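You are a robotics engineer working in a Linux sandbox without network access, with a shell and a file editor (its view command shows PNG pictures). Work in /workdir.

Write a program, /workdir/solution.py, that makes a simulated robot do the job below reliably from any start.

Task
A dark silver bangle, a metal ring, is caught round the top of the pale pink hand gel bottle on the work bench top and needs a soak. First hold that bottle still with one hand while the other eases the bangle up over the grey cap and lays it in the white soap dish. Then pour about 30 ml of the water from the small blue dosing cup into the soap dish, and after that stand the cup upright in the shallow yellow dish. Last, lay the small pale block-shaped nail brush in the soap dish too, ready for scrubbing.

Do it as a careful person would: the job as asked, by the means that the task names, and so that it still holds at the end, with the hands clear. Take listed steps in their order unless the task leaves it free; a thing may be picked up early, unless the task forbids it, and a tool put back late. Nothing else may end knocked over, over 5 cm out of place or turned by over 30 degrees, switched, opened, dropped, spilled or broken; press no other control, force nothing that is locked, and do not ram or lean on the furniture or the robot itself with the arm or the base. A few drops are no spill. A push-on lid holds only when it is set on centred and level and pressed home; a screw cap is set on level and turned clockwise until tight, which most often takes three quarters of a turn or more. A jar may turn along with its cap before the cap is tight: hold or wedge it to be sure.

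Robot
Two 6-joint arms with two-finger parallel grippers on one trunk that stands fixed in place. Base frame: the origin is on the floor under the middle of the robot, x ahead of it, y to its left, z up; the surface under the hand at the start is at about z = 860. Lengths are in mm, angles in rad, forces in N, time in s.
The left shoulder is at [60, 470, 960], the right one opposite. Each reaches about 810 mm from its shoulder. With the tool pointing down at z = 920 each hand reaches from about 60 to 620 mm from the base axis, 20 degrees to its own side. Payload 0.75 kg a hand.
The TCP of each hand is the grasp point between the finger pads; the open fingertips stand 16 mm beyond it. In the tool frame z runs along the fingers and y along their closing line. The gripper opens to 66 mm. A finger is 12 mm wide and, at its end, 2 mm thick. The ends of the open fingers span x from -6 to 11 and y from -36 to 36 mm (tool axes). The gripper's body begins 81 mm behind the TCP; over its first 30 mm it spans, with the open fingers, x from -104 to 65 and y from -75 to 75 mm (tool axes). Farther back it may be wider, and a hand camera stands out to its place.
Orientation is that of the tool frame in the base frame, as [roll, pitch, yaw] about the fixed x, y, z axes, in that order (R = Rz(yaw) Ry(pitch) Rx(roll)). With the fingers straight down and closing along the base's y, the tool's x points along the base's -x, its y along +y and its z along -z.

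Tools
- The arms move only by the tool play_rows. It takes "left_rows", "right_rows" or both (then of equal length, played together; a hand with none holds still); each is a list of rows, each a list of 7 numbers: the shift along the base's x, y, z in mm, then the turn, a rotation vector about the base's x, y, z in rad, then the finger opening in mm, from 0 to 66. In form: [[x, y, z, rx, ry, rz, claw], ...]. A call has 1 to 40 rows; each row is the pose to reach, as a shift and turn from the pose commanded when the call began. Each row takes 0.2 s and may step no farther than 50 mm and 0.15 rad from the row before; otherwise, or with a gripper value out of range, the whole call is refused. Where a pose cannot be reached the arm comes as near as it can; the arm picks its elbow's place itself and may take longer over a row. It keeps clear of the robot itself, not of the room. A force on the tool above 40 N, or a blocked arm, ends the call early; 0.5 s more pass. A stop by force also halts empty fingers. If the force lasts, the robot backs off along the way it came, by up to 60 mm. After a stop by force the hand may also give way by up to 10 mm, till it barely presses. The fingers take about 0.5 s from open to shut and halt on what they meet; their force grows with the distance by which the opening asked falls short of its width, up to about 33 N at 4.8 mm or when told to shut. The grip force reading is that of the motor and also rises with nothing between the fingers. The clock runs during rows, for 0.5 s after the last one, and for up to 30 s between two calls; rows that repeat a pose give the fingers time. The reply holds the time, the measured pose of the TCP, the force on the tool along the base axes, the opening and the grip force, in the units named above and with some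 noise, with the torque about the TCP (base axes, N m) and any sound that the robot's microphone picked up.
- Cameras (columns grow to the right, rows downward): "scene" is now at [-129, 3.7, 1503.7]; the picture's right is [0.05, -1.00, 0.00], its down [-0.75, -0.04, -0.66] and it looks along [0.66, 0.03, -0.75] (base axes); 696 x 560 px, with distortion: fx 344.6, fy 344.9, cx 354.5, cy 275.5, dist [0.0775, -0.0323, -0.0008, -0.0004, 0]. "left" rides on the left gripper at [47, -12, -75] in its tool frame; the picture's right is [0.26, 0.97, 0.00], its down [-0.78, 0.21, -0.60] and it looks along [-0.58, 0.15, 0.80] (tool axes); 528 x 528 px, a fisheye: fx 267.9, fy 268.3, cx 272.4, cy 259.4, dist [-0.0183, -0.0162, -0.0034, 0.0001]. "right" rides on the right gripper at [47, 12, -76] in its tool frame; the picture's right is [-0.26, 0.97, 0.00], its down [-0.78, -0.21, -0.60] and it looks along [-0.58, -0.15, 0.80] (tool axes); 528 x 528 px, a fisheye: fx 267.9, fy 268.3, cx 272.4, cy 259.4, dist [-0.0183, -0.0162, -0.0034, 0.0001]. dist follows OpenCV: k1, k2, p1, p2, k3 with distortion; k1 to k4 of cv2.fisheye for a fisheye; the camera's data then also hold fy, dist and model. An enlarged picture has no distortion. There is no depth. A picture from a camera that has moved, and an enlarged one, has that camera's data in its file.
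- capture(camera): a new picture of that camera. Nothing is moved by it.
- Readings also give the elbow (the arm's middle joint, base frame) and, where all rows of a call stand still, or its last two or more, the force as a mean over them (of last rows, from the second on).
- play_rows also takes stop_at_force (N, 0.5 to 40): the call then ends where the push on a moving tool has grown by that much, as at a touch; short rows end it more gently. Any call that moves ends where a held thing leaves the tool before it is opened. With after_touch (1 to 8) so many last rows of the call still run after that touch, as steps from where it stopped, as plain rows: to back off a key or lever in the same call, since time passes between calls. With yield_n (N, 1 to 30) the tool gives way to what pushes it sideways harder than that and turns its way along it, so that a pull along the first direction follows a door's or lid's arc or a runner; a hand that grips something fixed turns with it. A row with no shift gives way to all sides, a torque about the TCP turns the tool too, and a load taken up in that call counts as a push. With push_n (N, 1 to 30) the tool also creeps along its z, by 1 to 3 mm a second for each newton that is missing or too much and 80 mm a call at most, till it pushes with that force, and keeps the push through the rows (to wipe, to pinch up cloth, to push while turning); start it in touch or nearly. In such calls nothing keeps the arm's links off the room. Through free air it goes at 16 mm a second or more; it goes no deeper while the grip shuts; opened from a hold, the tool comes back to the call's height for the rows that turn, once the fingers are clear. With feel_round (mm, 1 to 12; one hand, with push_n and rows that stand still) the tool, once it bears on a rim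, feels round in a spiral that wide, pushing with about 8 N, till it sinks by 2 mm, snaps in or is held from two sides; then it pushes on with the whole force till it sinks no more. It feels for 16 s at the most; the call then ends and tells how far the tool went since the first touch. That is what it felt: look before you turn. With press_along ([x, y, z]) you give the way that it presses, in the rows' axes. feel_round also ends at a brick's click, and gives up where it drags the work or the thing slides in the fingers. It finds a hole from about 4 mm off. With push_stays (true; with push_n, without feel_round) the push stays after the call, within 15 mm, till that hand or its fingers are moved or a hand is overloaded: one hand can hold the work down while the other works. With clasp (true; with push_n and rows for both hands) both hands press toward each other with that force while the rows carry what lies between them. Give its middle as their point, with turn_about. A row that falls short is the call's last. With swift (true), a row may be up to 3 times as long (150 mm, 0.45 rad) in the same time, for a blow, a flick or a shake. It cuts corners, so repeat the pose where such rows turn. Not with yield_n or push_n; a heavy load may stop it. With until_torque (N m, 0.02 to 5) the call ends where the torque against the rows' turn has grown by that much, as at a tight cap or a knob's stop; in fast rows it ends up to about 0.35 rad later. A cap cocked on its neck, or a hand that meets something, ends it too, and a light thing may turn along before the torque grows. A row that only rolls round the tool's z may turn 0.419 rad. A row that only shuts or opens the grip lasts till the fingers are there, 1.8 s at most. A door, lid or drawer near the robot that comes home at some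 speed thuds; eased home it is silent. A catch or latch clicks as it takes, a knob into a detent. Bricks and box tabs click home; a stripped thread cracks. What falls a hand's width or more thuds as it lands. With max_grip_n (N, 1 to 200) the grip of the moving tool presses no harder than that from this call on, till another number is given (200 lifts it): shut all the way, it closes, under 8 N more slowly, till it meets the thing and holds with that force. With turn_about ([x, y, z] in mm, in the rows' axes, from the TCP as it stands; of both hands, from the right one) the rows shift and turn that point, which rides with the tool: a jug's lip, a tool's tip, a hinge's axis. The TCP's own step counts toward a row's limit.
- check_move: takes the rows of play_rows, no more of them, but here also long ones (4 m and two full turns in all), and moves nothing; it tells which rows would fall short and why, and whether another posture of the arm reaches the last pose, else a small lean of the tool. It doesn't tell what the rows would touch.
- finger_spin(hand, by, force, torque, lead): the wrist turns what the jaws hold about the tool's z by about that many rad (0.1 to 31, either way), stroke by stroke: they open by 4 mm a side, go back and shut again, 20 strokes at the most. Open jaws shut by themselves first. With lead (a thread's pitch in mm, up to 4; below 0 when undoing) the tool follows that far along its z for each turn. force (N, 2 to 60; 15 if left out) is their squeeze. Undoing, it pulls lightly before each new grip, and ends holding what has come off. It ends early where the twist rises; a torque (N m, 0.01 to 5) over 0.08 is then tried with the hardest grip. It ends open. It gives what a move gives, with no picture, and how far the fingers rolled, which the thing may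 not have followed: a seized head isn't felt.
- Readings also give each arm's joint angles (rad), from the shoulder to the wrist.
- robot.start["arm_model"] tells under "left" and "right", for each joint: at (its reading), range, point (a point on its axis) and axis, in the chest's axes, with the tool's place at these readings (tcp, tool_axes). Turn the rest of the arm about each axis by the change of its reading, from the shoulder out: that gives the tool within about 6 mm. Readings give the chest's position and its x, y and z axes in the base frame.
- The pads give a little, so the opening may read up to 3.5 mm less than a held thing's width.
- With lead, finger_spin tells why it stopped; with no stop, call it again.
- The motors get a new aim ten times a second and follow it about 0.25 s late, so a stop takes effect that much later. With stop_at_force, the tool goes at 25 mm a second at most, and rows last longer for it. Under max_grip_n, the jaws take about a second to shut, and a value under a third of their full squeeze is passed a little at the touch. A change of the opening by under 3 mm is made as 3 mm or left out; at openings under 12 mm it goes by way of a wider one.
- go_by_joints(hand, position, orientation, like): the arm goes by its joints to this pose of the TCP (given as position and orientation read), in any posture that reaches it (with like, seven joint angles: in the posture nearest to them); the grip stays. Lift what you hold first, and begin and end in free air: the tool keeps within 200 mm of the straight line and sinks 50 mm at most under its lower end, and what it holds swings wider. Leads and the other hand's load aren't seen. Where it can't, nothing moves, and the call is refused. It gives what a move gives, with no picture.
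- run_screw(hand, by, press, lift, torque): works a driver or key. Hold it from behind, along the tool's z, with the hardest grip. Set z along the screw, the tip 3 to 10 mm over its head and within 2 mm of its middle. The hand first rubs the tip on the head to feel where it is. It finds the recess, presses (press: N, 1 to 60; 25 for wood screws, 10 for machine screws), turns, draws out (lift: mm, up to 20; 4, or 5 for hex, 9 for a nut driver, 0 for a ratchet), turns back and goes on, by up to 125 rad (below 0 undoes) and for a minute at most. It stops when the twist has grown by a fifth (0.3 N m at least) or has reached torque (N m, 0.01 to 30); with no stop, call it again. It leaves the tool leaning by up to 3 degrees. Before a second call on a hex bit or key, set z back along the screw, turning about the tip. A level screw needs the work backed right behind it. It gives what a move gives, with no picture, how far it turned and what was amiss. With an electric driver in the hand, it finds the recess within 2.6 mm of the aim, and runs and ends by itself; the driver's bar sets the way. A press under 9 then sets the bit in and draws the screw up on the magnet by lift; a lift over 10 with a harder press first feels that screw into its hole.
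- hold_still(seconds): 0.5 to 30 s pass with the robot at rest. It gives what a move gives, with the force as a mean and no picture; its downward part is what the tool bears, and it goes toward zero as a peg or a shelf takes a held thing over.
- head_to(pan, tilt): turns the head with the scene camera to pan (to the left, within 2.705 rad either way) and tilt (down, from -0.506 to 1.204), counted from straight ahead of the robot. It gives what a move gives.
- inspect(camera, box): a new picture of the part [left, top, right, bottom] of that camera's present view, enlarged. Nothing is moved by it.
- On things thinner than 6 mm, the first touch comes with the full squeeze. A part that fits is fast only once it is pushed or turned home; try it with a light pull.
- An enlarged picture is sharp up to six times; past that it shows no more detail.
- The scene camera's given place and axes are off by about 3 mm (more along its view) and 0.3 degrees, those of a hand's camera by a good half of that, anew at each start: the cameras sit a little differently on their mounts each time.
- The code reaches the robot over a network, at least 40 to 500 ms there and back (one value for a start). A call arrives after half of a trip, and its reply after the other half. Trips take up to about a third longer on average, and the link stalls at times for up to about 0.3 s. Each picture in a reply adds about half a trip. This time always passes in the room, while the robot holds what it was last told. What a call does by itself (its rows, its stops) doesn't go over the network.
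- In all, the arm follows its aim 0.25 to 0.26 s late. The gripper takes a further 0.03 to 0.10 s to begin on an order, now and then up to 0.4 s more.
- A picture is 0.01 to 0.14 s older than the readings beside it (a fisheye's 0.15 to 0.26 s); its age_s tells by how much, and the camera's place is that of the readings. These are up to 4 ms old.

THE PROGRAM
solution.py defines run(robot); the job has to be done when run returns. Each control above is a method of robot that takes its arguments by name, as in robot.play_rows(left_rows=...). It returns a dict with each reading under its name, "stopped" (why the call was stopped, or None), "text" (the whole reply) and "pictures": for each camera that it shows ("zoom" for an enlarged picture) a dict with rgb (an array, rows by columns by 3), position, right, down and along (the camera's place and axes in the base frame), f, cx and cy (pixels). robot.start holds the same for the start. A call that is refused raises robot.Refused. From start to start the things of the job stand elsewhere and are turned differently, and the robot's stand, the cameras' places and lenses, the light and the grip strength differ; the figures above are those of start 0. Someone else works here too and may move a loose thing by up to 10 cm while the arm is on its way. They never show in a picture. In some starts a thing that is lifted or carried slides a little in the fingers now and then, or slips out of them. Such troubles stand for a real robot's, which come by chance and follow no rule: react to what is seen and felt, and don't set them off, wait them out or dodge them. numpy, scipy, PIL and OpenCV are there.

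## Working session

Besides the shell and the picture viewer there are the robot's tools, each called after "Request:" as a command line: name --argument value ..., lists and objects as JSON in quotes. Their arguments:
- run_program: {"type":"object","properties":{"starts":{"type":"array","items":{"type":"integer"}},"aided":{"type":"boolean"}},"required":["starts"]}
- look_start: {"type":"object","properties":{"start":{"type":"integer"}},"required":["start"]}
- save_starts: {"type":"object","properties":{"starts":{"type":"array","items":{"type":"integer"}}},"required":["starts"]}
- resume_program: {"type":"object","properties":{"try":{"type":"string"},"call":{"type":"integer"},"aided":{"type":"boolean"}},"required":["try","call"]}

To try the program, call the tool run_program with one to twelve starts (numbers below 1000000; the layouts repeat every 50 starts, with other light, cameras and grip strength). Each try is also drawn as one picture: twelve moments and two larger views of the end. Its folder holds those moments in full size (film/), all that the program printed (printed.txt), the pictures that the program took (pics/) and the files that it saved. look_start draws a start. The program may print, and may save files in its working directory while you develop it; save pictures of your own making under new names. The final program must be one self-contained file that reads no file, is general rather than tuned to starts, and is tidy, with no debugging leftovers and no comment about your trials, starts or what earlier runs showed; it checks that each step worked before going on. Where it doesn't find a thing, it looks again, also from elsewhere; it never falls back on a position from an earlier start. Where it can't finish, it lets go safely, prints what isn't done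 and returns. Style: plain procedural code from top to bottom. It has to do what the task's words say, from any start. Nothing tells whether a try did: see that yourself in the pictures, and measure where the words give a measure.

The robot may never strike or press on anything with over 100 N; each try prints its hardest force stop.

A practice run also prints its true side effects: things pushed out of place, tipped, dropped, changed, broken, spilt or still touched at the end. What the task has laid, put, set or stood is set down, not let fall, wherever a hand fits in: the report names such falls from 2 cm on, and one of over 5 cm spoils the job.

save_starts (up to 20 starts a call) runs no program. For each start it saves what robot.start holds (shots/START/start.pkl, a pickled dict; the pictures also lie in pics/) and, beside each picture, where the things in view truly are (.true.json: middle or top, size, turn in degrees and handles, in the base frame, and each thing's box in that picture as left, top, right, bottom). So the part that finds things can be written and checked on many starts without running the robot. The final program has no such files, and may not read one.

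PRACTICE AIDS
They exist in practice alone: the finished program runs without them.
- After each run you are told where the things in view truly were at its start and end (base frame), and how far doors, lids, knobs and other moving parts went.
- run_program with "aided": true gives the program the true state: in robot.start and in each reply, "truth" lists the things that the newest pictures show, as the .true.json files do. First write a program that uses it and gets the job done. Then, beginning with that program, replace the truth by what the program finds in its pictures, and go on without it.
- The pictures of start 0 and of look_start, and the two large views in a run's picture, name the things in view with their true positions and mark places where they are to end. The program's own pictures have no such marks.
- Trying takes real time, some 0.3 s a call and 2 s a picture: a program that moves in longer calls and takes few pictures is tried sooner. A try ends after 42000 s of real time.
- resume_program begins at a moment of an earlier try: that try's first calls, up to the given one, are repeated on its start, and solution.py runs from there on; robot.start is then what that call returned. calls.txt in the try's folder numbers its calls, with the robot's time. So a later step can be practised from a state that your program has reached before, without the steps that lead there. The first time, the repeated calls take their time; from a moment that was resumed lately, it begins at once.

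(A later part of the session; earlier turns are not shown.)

```bash
cd /workdir; cat src/a_geom.py src/b_see.py
```

```text
"""Take a bangle off a bottle, lay it in a soap dish, pour water on it and add a nail brush.

Lengths are in mm and angles in rad. A pose is a 4 x 4 matrix in the base frame; the pose of a
thing is that of the middle of its foot, the bangle's that of its centre.
"""
import itertools
from types import SimpleNamespace

import cv2
import numpy as np
from scipy.spatial import cKDTree
from scipy.spatial.transform import Rotation

BENCH = 860.0
BENCH_AREA = (150, 660, -460, 520)
UP = np.array([0.0, 0.0, 1.0])

BOTTLE_RADIUS, BOTTLE_HEIGHT, CAP_RADIUS = 29.1, 136.0, 15.3
RING_RADIUS, RING_TUBE, RING_SEAT = 29.6, 4.5, 95.5
CUP_HEIGHT, CUP_FLOOR, CUP_WALL = 54.8, 2.8, 2.0
CUP_FOOT_RADIUS, CUP_RIM_RADIUS = 21.4, 25.7
SOAP_AXES, SOAP_WALL, SOAP_HEIGHT, SOAP_FLOOR = (57.5, 45.0), 3.5, 46.5, 5.0
YELLOW_HEIGHT, YELLOW_FLOOR = 20.0, 3.0
BRUSH_SIZE, BRUSH_HEIGHT = (50.0, 24.0), 13.0
IN_DISH = {"bangle": 12.0, "brush": 16.0}
DOSE = 30.0
TIP = np.array([3.7, 0.0, 15.7])
OPEN = 66.0


class Setback(Exception):
    """Something is not as expected; the step may be tried again after a new look."""


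# ---------------------------------------------------------------- geometry

def unit(v):
    v = np.asarray(v, float)
    return v / (np.linalg.norm(v, axis=-1, keepdims=True) + 1e-12)


def turned(vector):
    return cv2.Rodrigues(np.array(vector, float))[0]


def turn_of(matrix):
    return Rotation.from_matrix(matrix[:3, :3]).as_rotvec()


def pose_of(place, turn=np.eye(3)):
    pose = np.eye(4)
    pose[:3, :3], pose[:3, 3] = turn, place
    return pose


def shifted(pose, shift):
    return pose_of(pose[:3, 3] + shift, pose[:3, :3])


def backed(pose, distance):
    return shifted(pose, -distance * pose[:3, 2])


def turned_about(pivot, vector):
    turn = turned(vector)
    return pose_of(pivot - turn @ pivot, turn)


def inverse(pose):
    return np.linalg.inv(pose)


def carried(pose, points):
    return np.asarray(points, float) @ pose[:3, :3].T + pose[:3, 3]


def heading(angle):
    return np.array([np.cos(angle), np.sin(angle), 0.0])


def bearing(vector):
    return np.arctan2(vector[1], vector[0])


def tilt_of(pose):
    return np.arccos(np.clip(pose[2, 2], -1, 1))


def angle_between(a, b):
    return np.arccos(np.clip(unit(a) @ unit(b), -1, 1))


def gap(a, b):
    return np.linalg.norm(a[:3, 3] - b[:3, 3])


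def between(a, b, share):
    turn = turned(share * turn_of(b[:3, :3] @ a[:3, :3].T))
    return pose_of(a[:3, 3] + share * (b[:3, 3] - a[:3, 3]), turn @ a[:3, :3])


def step_between(a, b):
    """The shift and the turn, about the base axes, that lead from one pose to another."""
    return np.r_[b[:3, 3] - a[:3, 3], turn_of(b[:3, :3] @ a[:3, :3].T)]


def stepped(pose, step):
    return pose_of(pose[:3, 3] + step[:3], turned(step[3:]) @ pose[:3, :3])


def tool_turn(azimuth, lean, roll=0.0):
    """Fingers leaning from straight down toward an azimuth; at roll 0 the camera is beneath."""
    return turned(azimuth * UP) @ turned([0, np.pi - lean, 0]) @ turned(roll * UP)


def oval(a, b, z, count=48):
    angle = np.linspace(0, 2 * np.pi, count, endpoint=False)
    return np.stack([a * np.cos(angle), b * np.sin(angle), np.full(count, float(z))], 1)


def circle(radius, z, count=48):
    return oval(radius, radius, z, count)


def rounded_box(length, width, corner, z):
    points = circle(corner, z, 32) @ turned(np.pi / 32 * UP)
    return points + np.sign(points) * [length / 2 - corner, width / 2 - corner, 0]


def cup_radius(z):
    return CUP_FOOT_RADIUS + (CUP_RIM_RADIUS - CUP_FOOT_RADIUS) * z / CUP_HEIGHT


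def finger_corners(side, width, back):
    """The corners of a finger's cross-section that far behind its tip, in the tool frame."""
    taper = min(back, 58)
    inner, outer = width / 2 + 0.099 * taper, width / 2 + 2.1 + 0.435 * taper
    return np.array([[x, side * y, TIP[2] - back]
                     for x in (-1.2 - 0.358 * taper, 8.7 + 0.2 * taper) for y in (inner, outer)])


# ---------------------------------------------------------------- pictures

def view_of(picture):
    """A picture with its camera's pose and, for each pixel, how well it has each colour."""
    view = dict(picture)
    axes = Rotation.from_matrix(np.stack([picture[k] for k in ("right", "down", "along")], 1))
    view["pose"] = pose_of(picture["position"], axes.as_matrix())
    view["smooth"] = cv2.GaussianBlur(picture["rgb"].astype(np.float32), (0, 0), 0.8)
    red, green, blue = cv2.split(np.log(view["smooth"] + 6))
    warm, gold = red - green, green - blue
    wood = (abs(warm - 0.2) < 0.17) & (abs(gold - 0.39) < 0.17) & (green > 4.3)
    if wood.mean() > 0.05:
        warm = warm + np.clip(0.2 - np.median(warm[wood]), -0.1, 0.1)
        gold = gold + np.clip(0.38 - np.median(gold[wood]), -0.1, 0.1)
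    light = green - (np.median(green[wood]) if wood.mean() > 0.05 else 5.2)
    lit = ramp(light, -1.0, -0.7)
    pale = ramp(gold, 0.28, 0.16) * ramp(warm + gold, -0.27, -0.15) * lit
    neutral = pale * ramp(warm, 0.17, 0.1)
    view["colour"] = {
        "blue": ramp(warm + gold, -0.08, -0.28) * ramp(light, -1.6, -1.2),
        "yellow": ramp(gold, 0.52, 0.7) * ramp(warm, 0.32, 0.22) * lit,
        "pale": pale,
        "pink": ramp(gold, 0.17, 0.08) * ramp(warm, 0.07, 0.15) * lit,
        "grey": neutral,
        "white": neutral * ramp(light, -0.35, -0.1),
        "dark": ramp(light, -0.45, -0.85),
    }
    view["blueness"] = blue - red
    view["bare"] = np.float32(np.hypot(warm - 0.2, gold - 0.38) < 0.17)
    view["black"] = (light < -0.85) & (warm + gold > -0.2)
    view["hidden"] = np.zeros(wood.shape, np.uint8)
    return view


def ramp(values, zero, one):
    return np.clip((values - zero) / (one - zero), 0, 1).astype(np.float32)


def project(view, points):
    x, y, z = ((np.atleast_2d(points) - view["pose"][:3, 3]) @ view["pose"][:3, :3]).T
    k = view.get("dist")
    if view.get("model") == "fisheye":
        radius = np.hypot(x, y) + 1e-9
        angle = np.minimum(np.arctan2(radius, z), 1.45)
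        scale = angle * np.polyval([k[3], k[2], k[1], k[0], 1], angle ** 2) / radius
        x, y = x * scale, y * scale
    else:
        x, y = x / np.maximum(z, 1), y / np.maximum(z, 1)
        if k is not None:
            r2 = np.minimum(x * x + y * y, 2.5)
            scale = np.polyval([k[4], k[1], k[0], 1], r2)
            x, y = (x * scale + 2 * k[2] * x * y + k[3] * (r2 + 2 * x * x),
                    y * scale + 2 * k[3] * x * y + k[2] * (r2 + 2 * y * y))
    return np.stack([view["f"] * x + view["cx"], view.get("fy", view["f"]) * y + view["cy"]], 1)


def sampled(image, pixels, outside=0):
    pixels = np.clip(pixels, -9999, 9999).astype(np.float32)
    return cv2.remap(image, pixels[..., 0], pixels[..., 1], cv2.INTER_LINEAR,
                     borderValue=(outside,) * 3)


def hide(view, points):
    """Leave out the part of a view that a convex solid covers."""
    pixels = np.clip(project(view, points), -9999, 9999).astype(np.int32)
    cv2.fillConvexPoly(view["hidden"], cv2.convexHull(pixels), 1)


# ---------------------------------------------------------------- finding things by colour

def patch(points, hole=None):
    """A flat convex patch, with or without a hole, as height and polygons."""
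    return points[0, 2], [points[:, :2]] + ([] if hole is None else [hole[:, :2]])


PATCHES = {
    "bottle": [("grey", 0.3, patch(circle(12, BOTTLE_HEIGHT))),
               ("grey", -0.2, patch(circle(29, BOTTLE_HEIGHT), circle(22, 0))),
               ("pale", 0.4, patch(circle(24, 40))),
               ("pale", -0.3, patch(circle(56, 30), circle(46, 0))),
               ("pink", 0.4, patch(circle(27, 25))),
               ("pink", 0.3, patch(circle(20, 70)))],
    "cup": [("blue", 0.6, patch(circle(25, CUP_HEIGHT), circle(17, 0))),
            ("blue", 0.5, patch(circle(19, 20))),
            ("blue", -1.0, patch(circle(56, 30), circle(44, 0)))],
    "soap dish": [("white", 1.0, patch(oval(55, 43, SOAP_HEIGHT), oval(36, 26, 0))),
                  ("white", -1.0, patch(oval(70, 58, SOAP_HEIGHT), oval(60, 48, 0)))],
    "yellow dish": [("yellow", 1.0, patch(rounded_box(118, 88, 26, YELLOW_HEIGHT),
                                          rounded_box(90, 60, 15, 0))),
                    ("yellow", -1.0, patch(rounded_box(144, 114, 36, YELLOW_HEIGHT),
                                           rounded_box(124, 94, 28, 0)))],
    "brush": [("white", 1.0, patch(rounded_box(42, 16, 1, BRUSH_HEIGHT))),
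              ("pale", -1.5, patch(rounded_box(66, 40, 8, BRUSH_HEIGHT),
                                   rounded_box(52, 26, 3, 0)))],
    "bangle": [("dark", 1.3, patch(circle(33, 0), circle(27, 0))),
               ("dark", -0.6, patch(circle(22, 0), circle(14, 0))),
               ("dark", -0.9, patch(circle(46, 0), circle(39, 0)))],
}
OBLONG = ("soap dish", "yellow dish", "brush")
SURE = {"bottle": 0.45, "bangle": 0.45, "cup": 0.5, "soap dish": 0.5, "yellow dish": 0.45,
        "brush": 0.6}


def candidates(view, name, area, level=BENCH, cell=2.0):
    """The places in an area that look most like the thing, as (likeness, pose), best first."""
    margin = 76
    xs = np.arange(area[0] - margin, area[1] + margin, cell)
    ys = np.arange(area[2] - margin, area[3] + margin, cell)
    grid = np.stack([*np.meshgrid(xs, ys), np.full((len(ys), len(xs)), level)], -1)
    layers = [sampled(view["colour"][colour],
                      project(view, grid.reshape(-1, 3) + z * UP).reshape(len(ys), len(xs), 2))
              for colour, _, (z, _) in PATCHES[name]]
    yaws = np.radians(np.arange(0, 180, 10) if name in OBLONG else [0])
    half = int(margin / cell)
    scores = np.zeros((len(yaws), len(ys), len(xs)), np.float32)
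    for score, yaw in zip(scores, yaws):
        for layer, (_, weight, (_, polygons)) in zip(layers, PATCHES[name]):
            kernel = np.zeros((2 * half + 1, 2 * half + 1), np.float32)
            corners = [(p @ turned(yaw * UP)[:2, :2].T / cell + half) * 16 for p in polygons]
            cv2.fillPoly(kernel, [c.astype(np.int32) for c in corners], 1.0, shift=4)
            score += weight * cv2.filter2D(layer, -1, kernel / kernel.sum())
    best = np.pad(scores.max(0)[half:-half, half:-half], half, constant_values=-1)
    found = []
    for _ in range(3):
        row, column = np.unravel_index(best.argmax(), best.shape)
        yaw = yaws[scores[:, row, column].argmax()]
        found.append((float(best[row, column]), pose_of(grid[row, column], turned(yaw * UP))))
        cv2.circle(best, (int(column), int(row)), int(30 / cell), -1, -1)
    return found


# ---------------------------------------------------------------- outlines
# An outline is a list of (points, tangents, colour). The colour, where one is named, lies on
# the side to the right of the tangent as the picture shows it.

def hull_outline(points, eye, colour, count=60):
    axis = unit(points.mean(0) - eye)
    across = unit(np.cross(axis, [0.31, 0.53, 0.79]))
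    flat = (points - eye) @ np.stack([across, np.cross(axis, across)], 1)
    flat *= 1000 / np.maximum((points - eye) @ axis, 1)[:, None]
    order = cv2.convexHull(flat.astype(np.float32), returnPoints=False).ravel()
    order = np.r_[order, order[0]]
    run = np.r_[0, np.cumsum(np.linalg.norm(np.diff(flat[order], axis=0), axis=1))]
    at = (np.arange(count) + 0.5) / count * run[-1]
    edge = np.searchsorted(run, at) - 1
    start, end = points[order[edge]], points[order[edge + 1]]
    share = (at - run[edge]) / (run[edge + 1] - run[edge])
    return start + share[:, None] * (end - start), unit(end - start), colour


def line_outline(start, end, colour, count):
    share = np.linspace(0.1, 0.9, count)[:, None]
    return start + share * (end - start), np.tile(unit(end - start), (count, 1)), colour


def part(curve, keep):
    return curve[0][keep], curve[1][keep], curve[2]


def ring_outline(eye):
    centres = circle(RING_RADIUS, 0, 56)
    along = unit(np.cross(UP, centres))
    toward = eye - centres
    toward -= along * np.sum(toward * along, 1, keepdims=True)
    sine = np.minimum(RING_TUBE / np.linalg.norm(toward, axis=1, keepdims=True), 0.9)
    aside = np.cross(along, unit(toward)) * np.sqrt(1 - sine ** 2)
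    return [(centres + RING_TUBE * (unit(toward) * sine + side * aside), -side * along, "dark")
            for side in (1, -1)]


def outline(name, eye):
    """The edges that a thing shows to an eye, in the thing's own frame."""
    if name == "bangle":
        return ring_outline(eye)
    if name == "bottle":
        cap = np.vstack([circle(CAP_RADIUS, 120.5), circle(CAP_RADIUS, BOTTLE_HEIGHT - 0.3)])
        body = hull_outline(np.vstack([circle(27, 0.3), circle(BOTTLE_RADIUS, 2.5),
                                       circle(BOTTLE_RADIUS, 80)]), eye, None, 130)
        return [hull_outline(cap, eye, None, 50), part(body, body[0][:, 2] < 79)]
    if name == "cup":
        rim = circle(CUP_RIM_RADIUS, CUP_HEIGHT)
        solid = np.vstack([rim, circle(cup_radius(3), 3), circle(CUP_FOOT_RADIUS - 2, 0.3)])
        curves = [hull_outline(solid, eye, "blue", 90)]
        if eye[2] > CUP_HEIGHT + 10:
            curves.append(hull_outline(circle(CUP_RIM_RADIUS - CUP_WALL, CUP_HEIGHT), eye, None))
        return curves
    if name == "soap dish":
        outer = hull_outline(oval(*SOAP_AXES, SOAP_HEIGHT), eye, "grey", 100)
        inner = hull_outline(oval(*np.subtract(SOAP_AXES, SOAP_WALL), SOAP_HEIGHT), eye, None, 80)
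        outward = [np.sum(unit(np.cross(c[1], -UP))[:, :2] * unit(eye - c[0])[:, :2], 1)
                   for c in (outer, inner)]
        return [part(outer, outward[0] < 0.12), part(inner, outward[1] > 0.12)]
    if name == "yellow dish":
        solid = np.vstack([rounded_box(119.5, 89.5, 26, z) for z in (17.5, YELLOW_HEIGHT)])
        return [hull_outline(solid, eye, "yellow", 100)]
    if name == "brush":
        solid = np.vstack([rounded_box(44, 18, 0.3, z) for z in (10.5, BRUSH_HEIGHT)])
        return [hull_outline(solid, eye, "grey", 70)]
    curves = []
    for side in (-1, 1):
        tip, middle, root = (finger_corners(side, OPEN, back) for back in (0, 25, 45))
        for start, end, count in ((root[0], tip[0], 20), (tip[0], tip[2], 10),
                                  (tip[3], middle[3], 14)):
            curves.append(line_outline(*(start, end)[::side], "dark", count))
    return curves


# ---------------------------------------------------------------- aligning outlines with edges

def edges_near(view, points, tangents, colour, reach, by_colour):
    """For outline points: the distance in mm to the edge beside each, the change of that
    distance with a shift of the point, the edge's strength and whether the point is in sight."""
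    pixels = project(view, points)
    along = unit(project(view, points + 0.1 * tangents) - pixels)
    normal = np.stack([along[:, 1], -along[:, 0]], 1)
    slope = np.stack([np.sum((project(view, points + step) - pixels) * normal, 1)
                      for step in 0.1 * np.eye(3)], 1) / 0.1
    scale = np.linalg.norm(slope, axis=1) + 1e-9
    reach = float(np.clip(reach * np.median(scale), 1.5, 60))
    offsets = np.arange(-np.ceil(reach) - 3, np.ceil(reach) + 3.1, 0.5)
    lines = pixels[:, None] + normal[:, None] * offsets[None, :, None]
    shade = sum(sampled(view["smooth"], lines + k * along[:, None]) for k in (-2, 0, 2)) / 3
    strength = np.zeros(lines.shape[:2])
    strength[:, 1:-1] = np.linalg.norm(shade[:, 2:] - shade[:, :-2], axis=2)
    strength = strength / (strength + 6)
    if colour:
        share = sampled(view["colour"][colour], lines)
        fall = np.zeros_like(strength)
        fall[:, 5:-5] = np.clip(share[:, :-10] - share[:, 10:], 0, 1)
        strength *= cv2.blur(fall, (3, 1)) if by_colour else 0.5 + 0.5 * (fall.max(1)[:, None])
    rows = np.arange(len(points))
    peak = (strength[:, 1:-1] >= strength[:, :-2]) & (strength[:, 1:-1] >= strength[:, 2:])
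    nearness = np.exp(-0.5 * (offsets / reach) ** 2) * (abs(offsets) <= reach)
    merit = strength[:, 1:-1] * peak * nearness[1:-1]
    best = merit.argmax(1) + 1
    before, top, after = (strength[rows, best + k] for k in (-1, 0, 1))
    offset = offsets[best] + 0.25 * np.clip((after - before) / (2 * top - before - after + 1e-9),
                                            -1, 1)
    beside = lines[:, abs(offsets) <= 3]
    blocked = view["hidden"] if colour == "dark" else view["hidden"] | view["black"]
    in_sight = sampled(blocked, beside, 1).max(1) == 0
    weight = top * (merit.max(1) > 0) * in_sight
    return offset / scale, slope / scale[:, None], weight, in_sight, 1 / scale


def align(views, things, pivot, spread, reach):
    """The rigid motion that lays the outlines of things, given as (name, pose), on the edges
    in the views. spread tells how far it is likely to shift along and turn about the base axes
    at the pivot. Also returns the share of the outline in sight that is matched."""
    spread = np.maximum(spread, 1e-5)
    state, motion = np.zeros(6), np.eye(4)
    steps = 9
    for step, radius in enumerate(np.geomspace(reach, 0.7, steps)):
        found = []
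        for view, (name, pose) in itertools.product(views, things):
            pose = motion @ pose
            for points, tangents, colour in outline(name, carried(inverse(pose),
                                                                  view["pose"][:3, 3])):
                if len(points):
                    points = carried(pose, points)
                    found.append((points, *edges_near(view, points, tangents @ pose[:3, :3].T,
                                                      colour, radius, radius > 1.2)))
        points, miss, slope, weight, in_sight, pixel = map(np.concatenate, zip(*found))
        jacobian = np.hstack([slope, np.cross(points - pivot - state[:3], slope)])
        noise = np.maximum(0.25 * radius, np.maximum(0.25, 0.5 * pixel))
        change = np.zeros(6)
        for _ in range(4):
            left = (miss - jacobian @ change) / noise
            trust = weight ** 2 / (1 + left ** 2) / noise ** 2 * (radius > 1.2 and 2 or 0.5)
            change = np.linalg.solve((jacobian.T * trust) @ jacobian + np.diag(spread ** -2.0),
                                     jacobian.T @ (trust * miss) - state / spread ** 2)
        state += change
        motion = shifted(turned_about(pivot, state[3:]), state[:3])
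    left = (miss - jacobian @ change) / np.maximum(0.6, pixel)
    matched = ramp(weight, 0.15, 0.55) * np.exp(-left ** 2)
    return motion, matched.sum() / max(in_sight.sum(), 0.4 * len(points))
```

```bash
cd /workdir; cat src/c_arm.py src/d_plan.py
```

```text
# ---------------------------------------------------------------- arms

SHOULDERS = {"left": np.array([60.0, 470.0, 960.0]), "right": np.array([60.0, -470.0, 960.0])}
UPPER_ARM, KINK, FOREARM, WRIST_TO_TCP = 305.9, 0.197, 300.0, 200.0
READING_DOUBT = np.diag([7.0, 7.0, 6.0, 0.04, 0.04, 0.04]) ** 2


def tool_at(side, joints):
    waist, shoulder, elbow, twist, bend, roll = joints
    plane = turned(-waist * UP)
    upper, fore = (plane @ turned([0, shoulder + angle, 0]) for angle in (KINK, elbow))
    turn = fore @ turned(-twist * UP) @ turned([0, bend, 0]) @ turned(-roll * UP)
    return pose_of(SHOULDERS[side] + UPPER_ARM * upper[:, 2] + FOREARM * fore[:, 2]
                   + WRIST_TO_TCP * turn[:, 2], turn)


def wrist_of(side, pose):
    return pose[:3, 3] - WRIST_TO_TCP * pose[:3, 2] - SHOULDERS[side]


def joints_at(side, pose):
    wrist = wrist_of(side, pose)
    fold = np.arccos(np.clip((wrist @ wrist - UPPER_ARM ** 2 - FOREARM ** 2)
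                             / (2 * UPPER_ARM * FOREARM), -1, 0.98))
    upper = (np.arctan2(np.hypot(*wrist[:2]), wrist[2])
             - np.arctan2(FOREARM * np.sin(fold), UPPER_ARM + FOREARM * np.cos(fold)))
    turn = (turned(bearing(wrist) * UP) @ turned([0, upper + fold, 0])).T @ pose[:3, :3]
    return np.array([-bearing(wrist), upper - KINK, fold + KINK, -bearing(turn[:, 2]),
                     tilt_of(turn), np.arctan2(-turn[2, 1], -turn[2, 0])])


def friction_at(side, pose):
    """By how much each joint trails its aim, to either side."""
    shoulder = 0.0055 + 0.00003 * np.hypot(*wrist_of(side, pose)[:2])
    return np.array([0.002, shoulder, 0.007, 0.001, 0.003, 0.001])


def new_arm(robot, side):
    """An arm's state. error is the step from where the tool is read to where it is seen to be,
    and doubt its covariance. slack is how far each joint's aim is pushed into its friction.
    mount is the camera's pose on the tool as given, and eye as measured against the open fingers.
    load names the thing in the fingers, and hold is its pose on the tool."""
    arm = SimpleNamespace(robot=robot, side=side, claw=OPEN, error=np.zeros(6),
                          doubt=READING_DOUBT, slack=np.zeros(6), load=None, hold=None)
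    take_readings(arm, robot.start)
    view = view_of(robot.start["pictures"][side])
    view["pose"] = arm.mount = inverse(arm.read) @ view["pose"]
    motion, match = align([view], [("fingers", np.eye(4))], np.zeros(3), [3, 3, 3, 0, 0, 0], 6)
    arm.eye = inverse(motion) @ arm.mount if match > 0.5 else arm.mount
    return arm


def take_readings(arm, reply):
    turn = Rotation.from_euler("xyz", reply[arm.side + "_orientation"]).as_matrix()
    arm.read = pose_of(reply[arm.side + "_position"], turn)
    arm.width = reply[arm.side + "_width"]


def tool_of(arm):
    return stepped(arm.read, arm.error)


def play(arm, steps, **options):
    rows = [[*map(float, step), float(arm.claw)] for step in steps]
    reply = arm.robot.play_rows(**{arm.side + "_rows": rows}, **options)
    take_readings(arm, reply)
    if arm.load and arm.width < 2.5:
        lost, arm.load = arm.load, None
        raise Setback(f"the {lost} has slipped out of the fingers")
    if reply["stopped"]:
        arm.slack = np.zeros(6)
        raise Setback(f"the {arm.side} arm was stopped: {reply['stopped']}")


def move(arm, goal, speed=30.0, rest=1):
    """A smooth, straight move at up to that many mm a row, and so many rows at rest. Each joint
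    is aimed ahead by its friction, so that one that turns back does not stick."""
    start, end = arm.read, stepped(goal, -arm.error)
    step = step_between(start, end)
    length = max(np.linalg.norm(step[:3]), 330 * np.linalg.norm(step[3:]))
    count = int(1.3 * length / speed) + 2
    if count + rest > 37 or np.linalg.norm(step[3:]) > 2.6:
        move(arm, between(tool_of(arm), goal, 0.5), speed, 0)
        return move(arm, goal, speed, rest)
    joints = joints_at(arm.side, start)
    aim = tool_at(arm.side, joints + arm.slack)
    steps = [np.zeros(6)]
    for share in np.linspace(0, 1, count + 1)[1:]:
        pose = between(start, end, share - 0.3 * np.sin(2 * np.pi * share) / (2 * np.pi))
        joints, before = joints_at(arm.side, pose), joints
        friction = friction_at(arm.side, pose)
        arm.slack = np.clip(arm.slack + 8 * (joints - before), -friction, friction)
        step = step_between(aim, tool_at(arm.side, joints + arm.slack))
        change = step - steps[-1]
        parts = int(max(np.linalg.norm(change[:3]) / 49, np.linalg.norm(change[3:]) / 0.145)) + 1
        steps += list(np.linspace(steps[-1], step, parts + 1)[1:])
    kept = np.exp(-length / 400)
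    arm.doubt = kept * arm.doubt + (1 - kept) * READING_DOUBT
    play(arm, (steps[1:] + [steps[-1]] * rest)[:40])


def settle(arm, goal, tolerance, tries=3):
    """Move until the tool is within the tolerance, given as one length or along its axes."""
    for _ in range(tries):
        if np.linalg.norm(carried(inverse(goal), tool_of(arm)[:3, 3]) / tolerance) < 1:
            return
        move(arm, goal, 20)


def set_claw(arm, opening, force=None):
    arm.claw = opening
    play(arm, [np.zeros(6)], **({"max_grip_n": force} if force else {}))
# ---------------------------------------------------------------- room to move

def surface(profile, narrowing=1.0):
    """Points all over a round or oval thing whose profile is given as (radius, height)."""
    return np.vstack([oval(radius, narrowing * radius, z, int(1.5 * radius) + 1)
                      for start, end in zip(profile, profile[1:])
                      for radius, z in np.linspace(start, end,
                                                   int(np.hypot(*np.subtract(end, start)) / 4) + 2)])


def block(low, high, spacing):
    """Points all over a box between two corners."""
    axes = [np.linspace(a, b, int((b - a) / spacing) + 2) for a, b in zip(low, high)]
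    points = np.stack(np.meshgrid(*axes), -1).reshape(-1, 3)
    return points[((points == low) | (points == high)).any(1)]


SHAPES = {
    "bottle": surface([(BOTTLE_RADIUS, 0), (BOTTLE_RADIUS, 82), (13, 112), (CAP_RADIUS, 120),
                       (CAP_RADIUS, BOTTLE_HEIGHT), (0, BOTTLE_HEIGHT)]),
    "bangle": np.vstack([circle(RING_RADIUS + x, z) for x, z, _ in circle(RING_TUBE, 0, 8)]),
    "cup": surface([(0, 0), (CUP_FOOT_RADIUS, 0), (CUP_RIM_RADIUS, CUP_HEIGHT)]),
    "soap dish": surface([(0, 0), (42, 0), (SOAP_AXES[0], 34), (SOAP_AXES[0], SOAP_HEIGHT),
                          (SOAP_AXES[0] - SOAP_WALL, SOAP_HEIGHT)], SOAP_AXES[1] / SOAP_AXES[0]),
    "yellow dish": block((-58, -43, 0), (58, 43, YELLOW_HEIGHT), 6),
    "brush": block((-25, -12, 0), (25, 12, BRUSH_HEIGHT), 4),
}
HAND_PARTS = [block((-26, -76, -104), (26, 76, -66), 20), block((26, -25, -102), (65, 25, -74), 20),
              block((-106, -24, -144), (-26, 24, -98), 20), block((-40, -26, -230), (26, 26, -104), 30)]
HAND = np.vstack(HAND_PARTS)
TRAVEL_HEIGHT = BENCH + 200
COST_LIMIT = 60
PARKED = {"left": np.array([300.0, 480.0, 1150.0]), "right": np.array([300.0, -480.0, 1150.0])}


def finger_points(width):
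    return np.vstack([finger_corners(side, width, back) for side in (-1, 1)
                      for back in (0, 4, 8, 13, 19, 26, 34, 43, 53, 65, 78)])


def centre_of(name, pose):
    return carried(pose, SHAPES[name][:, 2].max() / 2 * UP * (name != "bangle"))


def load_points(name, hold):
    return carried(hold, SHAPES[name][::3]) if name else np.zeros((0, 3))


def end_points(arm, width):
    return np.vstack([finger_points(width), load_points(arm.load, arm.hold)])


def room_for(job, arm, touched):
    """What the hand's body must keep clear of, and what its fingers and their load must."""
    other = job.right if arm is job.left else job.left
    points = {name: carried(pose, SHAPES[name]) for name, pose in job.things.items()}
    points["hand"] = carried(tool_of(other), np.vstack([HAND, finger_points(other.width)]))
    return (cKDTree(np.vstack(list(points.values()))),
            cKDTree(np.vstack([p for name, p in points.items() if name not in touched])))


def strain(side, poses):
    """How near a series of poses takes the arm to its limits; about 1 is still easy."""
    joints = np.array([joints_at(side, pose) for pose in poses])
    reach = np.linalg.norm([wrist_of(side, pose) for pose in poses], axis=1)
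    excess = np.array([(reach.max() - 550) / 22, (reach.max() - 588) / 3, (240 - reach.min()) / 40,
                       (0.42 - joints[:, 4].min()) / 0.12, (joints[:, 4].max() - 1.9) / 0.1,
                       (abs(joints[:, [3, 5]]).max() - 2.4) / 0.2,
                       (abs(np.diff(joints, axis=0)).max(initial=0) - 1.4) / 0.5])
    return np.sum(np.maximum(excess, 0) ** 2)


def crowding(job, room, poses, ends):
    """How near a series of poses takes the hand, and the points at its end, to other things."""
    body, ends = (np.vstack([carried(pose, points) for pose in poses]) for points in (HAND, ends))

    def nearest(tree, points):
        return min(tree.query(points, distance_upper_bound=50)[0].min(), 50)

    clutter = nearest(job.clutter, np.vstack([body, ends]))
    shares = np.array([nearest(room[0], body) / 26, nearest(room[1], ends) / 14,
                       (body[:, 2].min() - BENCH) / 24])
    return (np.sum(14 * np.maximum(1 - shares, 0) ** 2 + 30 * np.maximum(1 - 2 * shares, 0) ** 2)
            + 4 * (1 - clutter / 50) ** 2 + 12 * max(1 - clutter / 18, 0) ** 2)


def best_of(job, side, room, options, ends, limit=np.inf):
    """The best of some options, each given as (cost, poses), with strain and crowding added."""
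    best = (limit, None)
    for cost, poses in sorted(options, key=lambda option: option[0]):
        if cost < best[0]:
            cost += strain(side, poses)
        if cost < best[0]:
            cost += crowding(job, room, poses, ends)
        if cost < best[0]:
            best = (cost, poses)
    return best


def cheapest(job, arm, options, width, touched=(), limit=COST_LIMIT):
    room = room_for(job, arm, touched)
    _, poses = best_of(job, arm.side, room, options, end_points(arm, width), limit)
    if poses is None:
        raise Setback(f"the {arm.side} hand finds no free way")
    return poses


def effort(start, end):
    return np.linalg.norm(step_between(start, end)[3:]) + gap(start, end) / 200


def way(start, end, count=4):
    return [between(start, end, share) for share in np.linspace(0, 1, count)]


def travel(arm, goal):
    """Move high above the things; by way of the parking place where a joint would wrap round."""
    joints = np.array([joints_at(arm.side, pose) for pose in way(tool_of(arm), goal, 30)])
    if abs(np.diff(joints, axis=0)).max() > 1.5 and arm.load != "cup":
        twist = (joints[0, 5] + joints[-1, 5] + joints[0, 3] + joints[-1, 3]) / 2
        halfway = between(tool_of(arm), goal, 0.5)[:3, 3]
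        place = SHOULDERS[arm.side] + 400 * heading(bearing(halfway - SHOULDERS[arm.side]))
        azimuth = bearing(place - SHOULDERS[arm.side])
        move(arm, pose_of(place + 150 * UP, tool_turn(azimuth, 0.2, -np.clip(twist, -2, 2))), 45, 0)
    move(arm, goal, 22 if arm.load == "cup" else 45, 2)


def rise(job, arm):
    """Take the hand up to where it can travel, drawing it back as far as it needs."""
    start = tool_of(arm)
    if start[2, 3] < TRAVEL_HEIGHT - 12:
        top = shifted(start, (TRAVEL_HEIGHT - start[2, 3]) * UP)
        options = [(np.linalg.norm(shift) / 100, way(start, shifted(top, shift), 7)[1:])
                   for radius in (0, 30, 60, 100) for shift in circle(radius, 0, 8)]
        goal = cheapest(job, arm, options, arm.width, limit=np.inf)[-1]
        move(arm, goal, 22 if arm.load == "cup" else 40, 0)


def park(job, arm):
    """Take the hand out of the scene camera's way; a cup stays upright."""
    rise(job, arm)
    goal = pose_of(PARKED[arm.side], tool_turn(0, 0))
    if arm.load == "cup":
        goal = pose_of(PARKED[arm.side] + [130, -60, -40], cup_turn(arm, -0.3))
    if gap(tool_of(arm), goal) > 30:
        travel(arm, goal)


def cup_turn(arm, azimuth):
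    """The tool's turn that holds its cup upright, with the fingers toward an azimuth."""
    turn = arm.hold[:3, :3].T
    return turned((azimuth - bearing(turn[:, 2])) * UP) @ turn


def lookout(job, arm, name, near):
    """A pose at travel height from which the hand's camera sees a thing, with a free way down."""
    forward = heading(bearing(near[:3, 2] + 0.2 * unit(near[:3, 3] - SHOULDERS[arm.side])))
    best_sight = [0.14 if arm.load == "cup" else -0.12, 0, 1]
    options = []
    pitches = (0,) if arm.load == "cup" else (-0.25, 0, 0.25, 0.5)
    left = np.cross(UP, forward)
    for pitch, back, aside in itertools.product(pitches, range(-30, 200, 30), range(-60, 61, 30)):
        pose = pose_of([*(near[:3, 3] - back * forward + aside * left)[:2], TRAVEL_HEIGHT],
                       turned(pitch * left) @ near[:3, :3])
        sight = carried(inverse(pose), centre_of(name, job.things[name])) - arm.eye[:3, 3]
        options.append(((angle_between(sight, best_sight) / 0.3) ** 2 + abs(back) / 150
                        + abs(aside) / 50 + abs(pitch), way(pose, near, 6)))
    return cheapest(job, arm, options, arm.width)[0]
```

```bash
cd /workdir; cat src/e_look.py
```

```text
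# ---------------------------------------------------------------- taking pictures

def scene_view(job):
    return view_of(job.robot.capture(camera="scene")["pictures"]["scene"])


def zoom_on(job, scene, point):
    """An enlarged picture of the scene round a point."""
    size = np.array([116, 94])
    corner = np.clip(project(scene, point)[0] - size / 2, 0, scene["hidden"].shape[::-1] - size)
    box = [int(value) for value in (*corner, *(corner + size))]
    return view_of(job.robot.inspect(camera="scene", box=box)["pictures"]["zoom"])


def hand_view(arm):
    """A picture from the hand, without the part that the hand itself covers."""
    view = view_of(arm.robot.capture(camera=arm.side)["pictures"][arm.side])
    arm.read = view["pose"] @ inverse(arm.mount)
    view["pose"] = tool_of(arm) @ arm.eye
    for side, back in itertools.product((-1, 1), range(0, 80, 20)):
        hide(view, carried(tool_of(arm), [*finger_corners(side, arm.width, back),
                                          *finger_corners(side, arm.width, back + 20)]))
    view["hidden"] = cv2.dilate(view["hidden"], np.ones((5, 5), np.uint8))
    rows, columns = np.indices(view["hidden"].shape)
    view["hidden"][(np.hypot(rows - 264, columns - 264) > 258) | (rows > 440)] = 1
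    return view


def fit(view, things, spread, search=0):
    """The motion that best lays things, given as (name, pose), on the view, and the share of
    their outlines that it matches. Guesses are tried up to search mm across the line of sight."""
    centre = centre_of(*things[0])
    sight = unit(centre - view["pose"][:3, 3]) if spread[2] else UP
    across = unit(np.cross(sight, view["pose"][:3, 1]))
    guesses = [pose_of(x * across + y * np.cross(sight, across))
               for radius in range(0, int(search) + 1, 9)
               for x, y, _ in circle(radius, 0, max(radius * 2 // 3, 1))]

    def tried(guess, reach):
        motion, match = align([view], [(name, guess @ pose) for name, pose in things],
                              carried(guess, centre), spread, reach)
        return motion @ guess, match

    best = max((tried(guess, 7) for guess in guesses), key=lambda result: result[1])
    return max(best, tried(best[0], 3), key=lambda result: result[1] + 0.02 * (result is not best))


def standing(name):
    """How far a thing that stands on the bench may be from a guess."""
    return [7, 7, 0, 0, 0, 0.15 * (name in OBLONG)]


# ---------------------------------------------------------------- surveying the bench

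def seen_from_head(job, scene, name):
    """The pose of a thing that stands on the bench, or None."""
    for guess in likely_places(scene, name):
        zoom = zoom_on(job, scene, centre_of(name, guess))
        motion, match = fit(zoom, [(name, guess)], standing(name), 18)
        if match > SURE[name]:
            return motion @ guess
    return None


def unmoved(job, scene, name):
    if name not in job.things:
        return False
    pose = job.things[name]
    motion, match = fit(scene, [(name, pose)], standing(name))
    return match > 0.6 and gap(motion @ pose, pose) < 6


def likely_places(view, name):
    level = BENCH + RING_TUBE * (name == "bangle")
    return [pose for likeness, pose in candidates(view, name, BENCH_AREA, level) if likeness > 0.2]


def seen_from_above(job, name):
    """The same, from a free hand at several places over the bench."""
    for arm in (job.left, job.right):
        if arm.load or arm is job.holder:
            continue
        for x, y in ((0.7, 0.55), (0.9, 0.05), (1.4, 0.3)):
            place = PARKED[arm.side] * [x, y, 1] - 40 * UP
            travel(arm, pose_of(place, tool_turn(bearing(place - SHOULDERS[arm.side]), 0.2)))
            view = hand_view(arm)
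            for guess in likely_places(view, name):
                motion, match = fit(view, [(name, guess)], standing(name), 18)
                if match > SURE[name] + 0.1:
                    park(job, arm)
                    return motion @ guess
        park(job, arm)
    return None


def seen_on_bottle(job, scene):
    seat = shifted(job.things["bottle"], RING_SEAT * UP)
    motion, match = fit(zoom_on(job, scene, seat[:3, 3]), [("bangle", seat)], [1, 1, 1, 0.1, 0.1, 0])
    if match < SURE["bangle"]:
        return None
    return seat if tilt_of(motion) < 0.08 else motion @ seat


def seen_in_soap_dish(job, scene, name):
    dish = job.things["soap dish"]
    zoom = zoom_on(job, scene, centre_of("soap dish", dish))
    hide(zoom, carried(dish, oval(*np.subtract(SOAP_AXES, SOAP_WALL), SOAP_HEIGHT)))
    zoom["hidden"] = 1 - zoom["hidden"]
    guess = shifted(dish, IN_DISH[name] * UP)
    if name == "brush":
        guess[:3, :3] = turned(bearing(job.things[name][:, 0]) * UP)
    motion, match = fit(zoom, [(name, guess)], [6, 6, 3, 0.15, 0.15, 0.2], 18)
    return motion @ guess if match > SURE[name] else None


def find(job, scene, name):
    """Look for a thing wherever the job so far may have brought it."""
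    pose = None
    if name == "bangle" and "bottle" in job.things and name not in job.laid:
        pose = seen_on_bottle(job, scene)
    if pose is None and name in job.lifted and name in IN_DISH:
        pose = seen_in_soap_dish(job, scene, name)
    return seen_from_head(job, scene, name) if pose is None else pose


def survey(job, *needed):
    """Find the things anew, with the hands out of the way; search on for those needed."""
    for arm in (job.left, job.right):
        if arm is not job.holder:
            park(job, arm)
    scene = scene_view(job)
    for name in ("bottle", "soap dish", "bangle", "cup", "yellow dish", "brush"):
        if name in (job.left.load, job.right.load) or name == "bottle" and job.holder:
            continue
        if name not in needed and (name in job.laid or unmoved(job, scene, name)):
            continue
        pose = find(job, scene, name)
        if pose is None and name in needed:
            pose = seen_from_above(job, name)
            if pose is None:
                raise Setback(f"the {name} is not found")
        if pose is not None:
            job.things[name] = pose
    if not job.holder:
        job.clutter = clutter_in(job, scene)
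    return scene


def clutter_in(job, scene):
    """Points that fill all the room which unknown things on the bench may take up."""
    for name, pose in job.things.items():
        hide(scene, carried(pose, SHAPES[name]))
    known = cv2.dilate(scene["hidden"], np.ones((9, 9), np.uint8))
    grid = np.moveaxis(np.mgrid[100:780:6, -480:500:6, BENCH:BENCH + 1][..., 0], 0, -1)

    def seen_at(image, z):
        pixels = project(scene, grid.reshape(-1, 3) + z * UP)
        return sampled(image, pixels.reshape(len(grid), -1, 2))

    bare = seen_at(scene["bare"], 0)
    taken = np.uint8((bare < 0.4) & (np.cumsum(bare > 0.9, 0) > 5) & (seen_at(known, 0) == 0))
    taken = cv2.morphologyEx(taken, cv2.MORPH_OPEN, np.ones((2, 2), np.uint8)) > 0
    points = [np.zeros((1, 3))]
    for z in range(0, 160, 12):
        taken &= seen_at(scene["bare"], z) < 0.6
        points.append(grid[taken] + z * UP)
    return cKDTree(np.vstack(points))


def lies_in(job, name, dish, radius):
    place = centre_of(name, job.things[name]) - job.things[dish][:3, 3]
    return np.hypot(*place[:2]) < radius and place[2] < SOAP_HEIGHT


def on_bottle(job):
    return "bangle" in job.things and gap(
        job.things["bangle"], shifted(job.things["bottle"], RING_SEAT * UP)) < 30


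# ---------------------------------------------------------------- steering a hand by sight

def check_load(arm, view):
    """Find out whether the load has slid in the fingers, and leave it out of the view."""
    own = {**view, "pose": arm.eye}
    if arm.load == "cup":
        own["hidden"] = own["black"] = np.zeros_like(view["hidden"])
    _, unmoved = fit(own, [(arm.load, arm.hold)], [0.2, 0.2, 0.2, 0, 0, 0])
    best, held = max(unmoved + 0.1, SURE[arm.load]), arm.hold
    for pitch, search in ((0, 9), (-0.15, 0), (0.15, 0)):
        guess = turned_about(centre_of(arm.load, held), [0, pitch, 0]) @ held
        motion, match = fit(own, [(arm.load, guess)], [4, 1.5, 4, 0.15, 0.25, 0.08], search)
        if match > best:
            best, arm.hold = match, motion @ guess
    points = carried(tool_of(arm) @ arm.hold, SHAPES[arm.load])
    if arm.load == "bangle":
        sections = points.reshape(8, -1, 3)
        for k in range(sections.shape[1]):
            hide(view, sections[:, [k - 1, k]].reshape(-1, 3))
    else:
        hide(view, points)


def look(job, arm, name):
    """Correct where the hand is taken to be by where its camera sees a thing."""
    view, things = hand_view(arm), [(name, job.things[name])]
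    if arm.load:
        check_load(arm, view)
    if name in ("bottle", "bangle") and on_bottle(job):
        things += [(other, job.things[other]) for other in ("bottle", "bangle") if other != name]
    centre = centre_of(*things[0])
    effect = np.eye(6)
    effect[:3, 3:] = np.cross(centre - tool_of(arm)[:3, 3], np.eye(3))
    expected = effect @ arm.doubt @ effect.T
    search = min(3 * np.sqrt(np.trace(expected[:3, :3]) / 3) + 3, 36)
    motion, match = fit(view, things, [10, 10, 10, 0.05, 0.05, 0.08 * (name in OBLONG)], search)
    if match < SURE[name]:
        raise Setback(f"the {arm.side} hand does not see the {name} where it was")
    miss = np.r_[centre - carried(motion, centre), -turn_of(motion)]
    sight = centre - view["pose"][:3, 3]
    noise = np.diag([0.3, 0.3, 0.3, 0.02, 0.02, 0.03 if name in OBLONG else 9]) ** 2
    noise[:3, :3] += np.outer(sight, sight) * 0.008 ** 2
    weight = np.linalg.inv(expected + noise)
    if miss @ weight @ miss > 36:
        raise Setback(f"the {name} has been moved")
    gain = arm.doubt @ effect.T @ weight
    arm.error = arm.error + gain @ miss
    arm.doubt = arm.doubt - gain @ effect @ arm.doubt + 0.01 * READING_DOUBT


# ---------------------------------------------------------------- water

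def cup_cells():
    """Points spread evenly through the inside of the cup, and the ml that each stands for."""
    low, high = np.array([[-24, -24, CUP_FLOOR], [24, 24, CUP_HEIGHT]])
    points = low + (high - low) * (np.arange(30000)[:, None] * [0.81917, 0.67104, 0.5497] % 1)
    inside = np.hypot(*points[:, :2].T) < cup_radius(points[:, 2]) - CUP_WALL
    return points[inside], np.prod(high - low) / 1000 / len(points)


CUP_CELLS, CELL_ML = cup_cells()


def water_under(cup, level):
    return CELL_ML * np.sum(carried(cup, CUP_CELLS)[:, 2] < level)


def lip_of(cup):
    rim = carried(cup, circle(CUP_RIM_RADIUS - CUP_WALL, CUP_HEIGHT, 120))
    return rim[rim[:, 2].argmin()]


def water_seen(view, cup):
    """The ml in the cup, from the line where its far wall turns from blue to grey."""
    eye = carried(inverse(cup), view["pose"][:3, 3])
    wall = np.array([z * UP + (cup_radius(z) - CUP_WALL) * heading(bearing(-eye) + angle)
                     for z in np.arange(CUP_FLOOR, CUP_HEIGHT - 1.5, 0.2)
                     for angle in np.linspace(-0.6, 0.6, 25)])
    at_rim = wall + (eye - wall) * (CUP_HEIGHT - wall[:, 2:]) / (eye[2] - wall[:, 2:])
    wall = carried(cup, wall[np.hypot(*at_rim[:, :2].T) < CUP_RIM_RADIUS - CUP_WALL - 1.5])
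    blueness = sampled(view["blueness"], project(view, wall)[None])[0]
    levels, steps = np.arange(wall[:, 2].min(), wall[:, 2].max(), 0.1), []
    for level in levels:
        above, below = (blueness[abs(wall[:, 2] - level - side) < 1.5] for side in (1.5, -1.5))
        steps.append(above.mean() - below.mean() if min(len(above), len(below)) > 60 else 0)
    return water_under(cup, levels[np.argmax(steps)]) if max(steps) > 0.1 else 0.0
```

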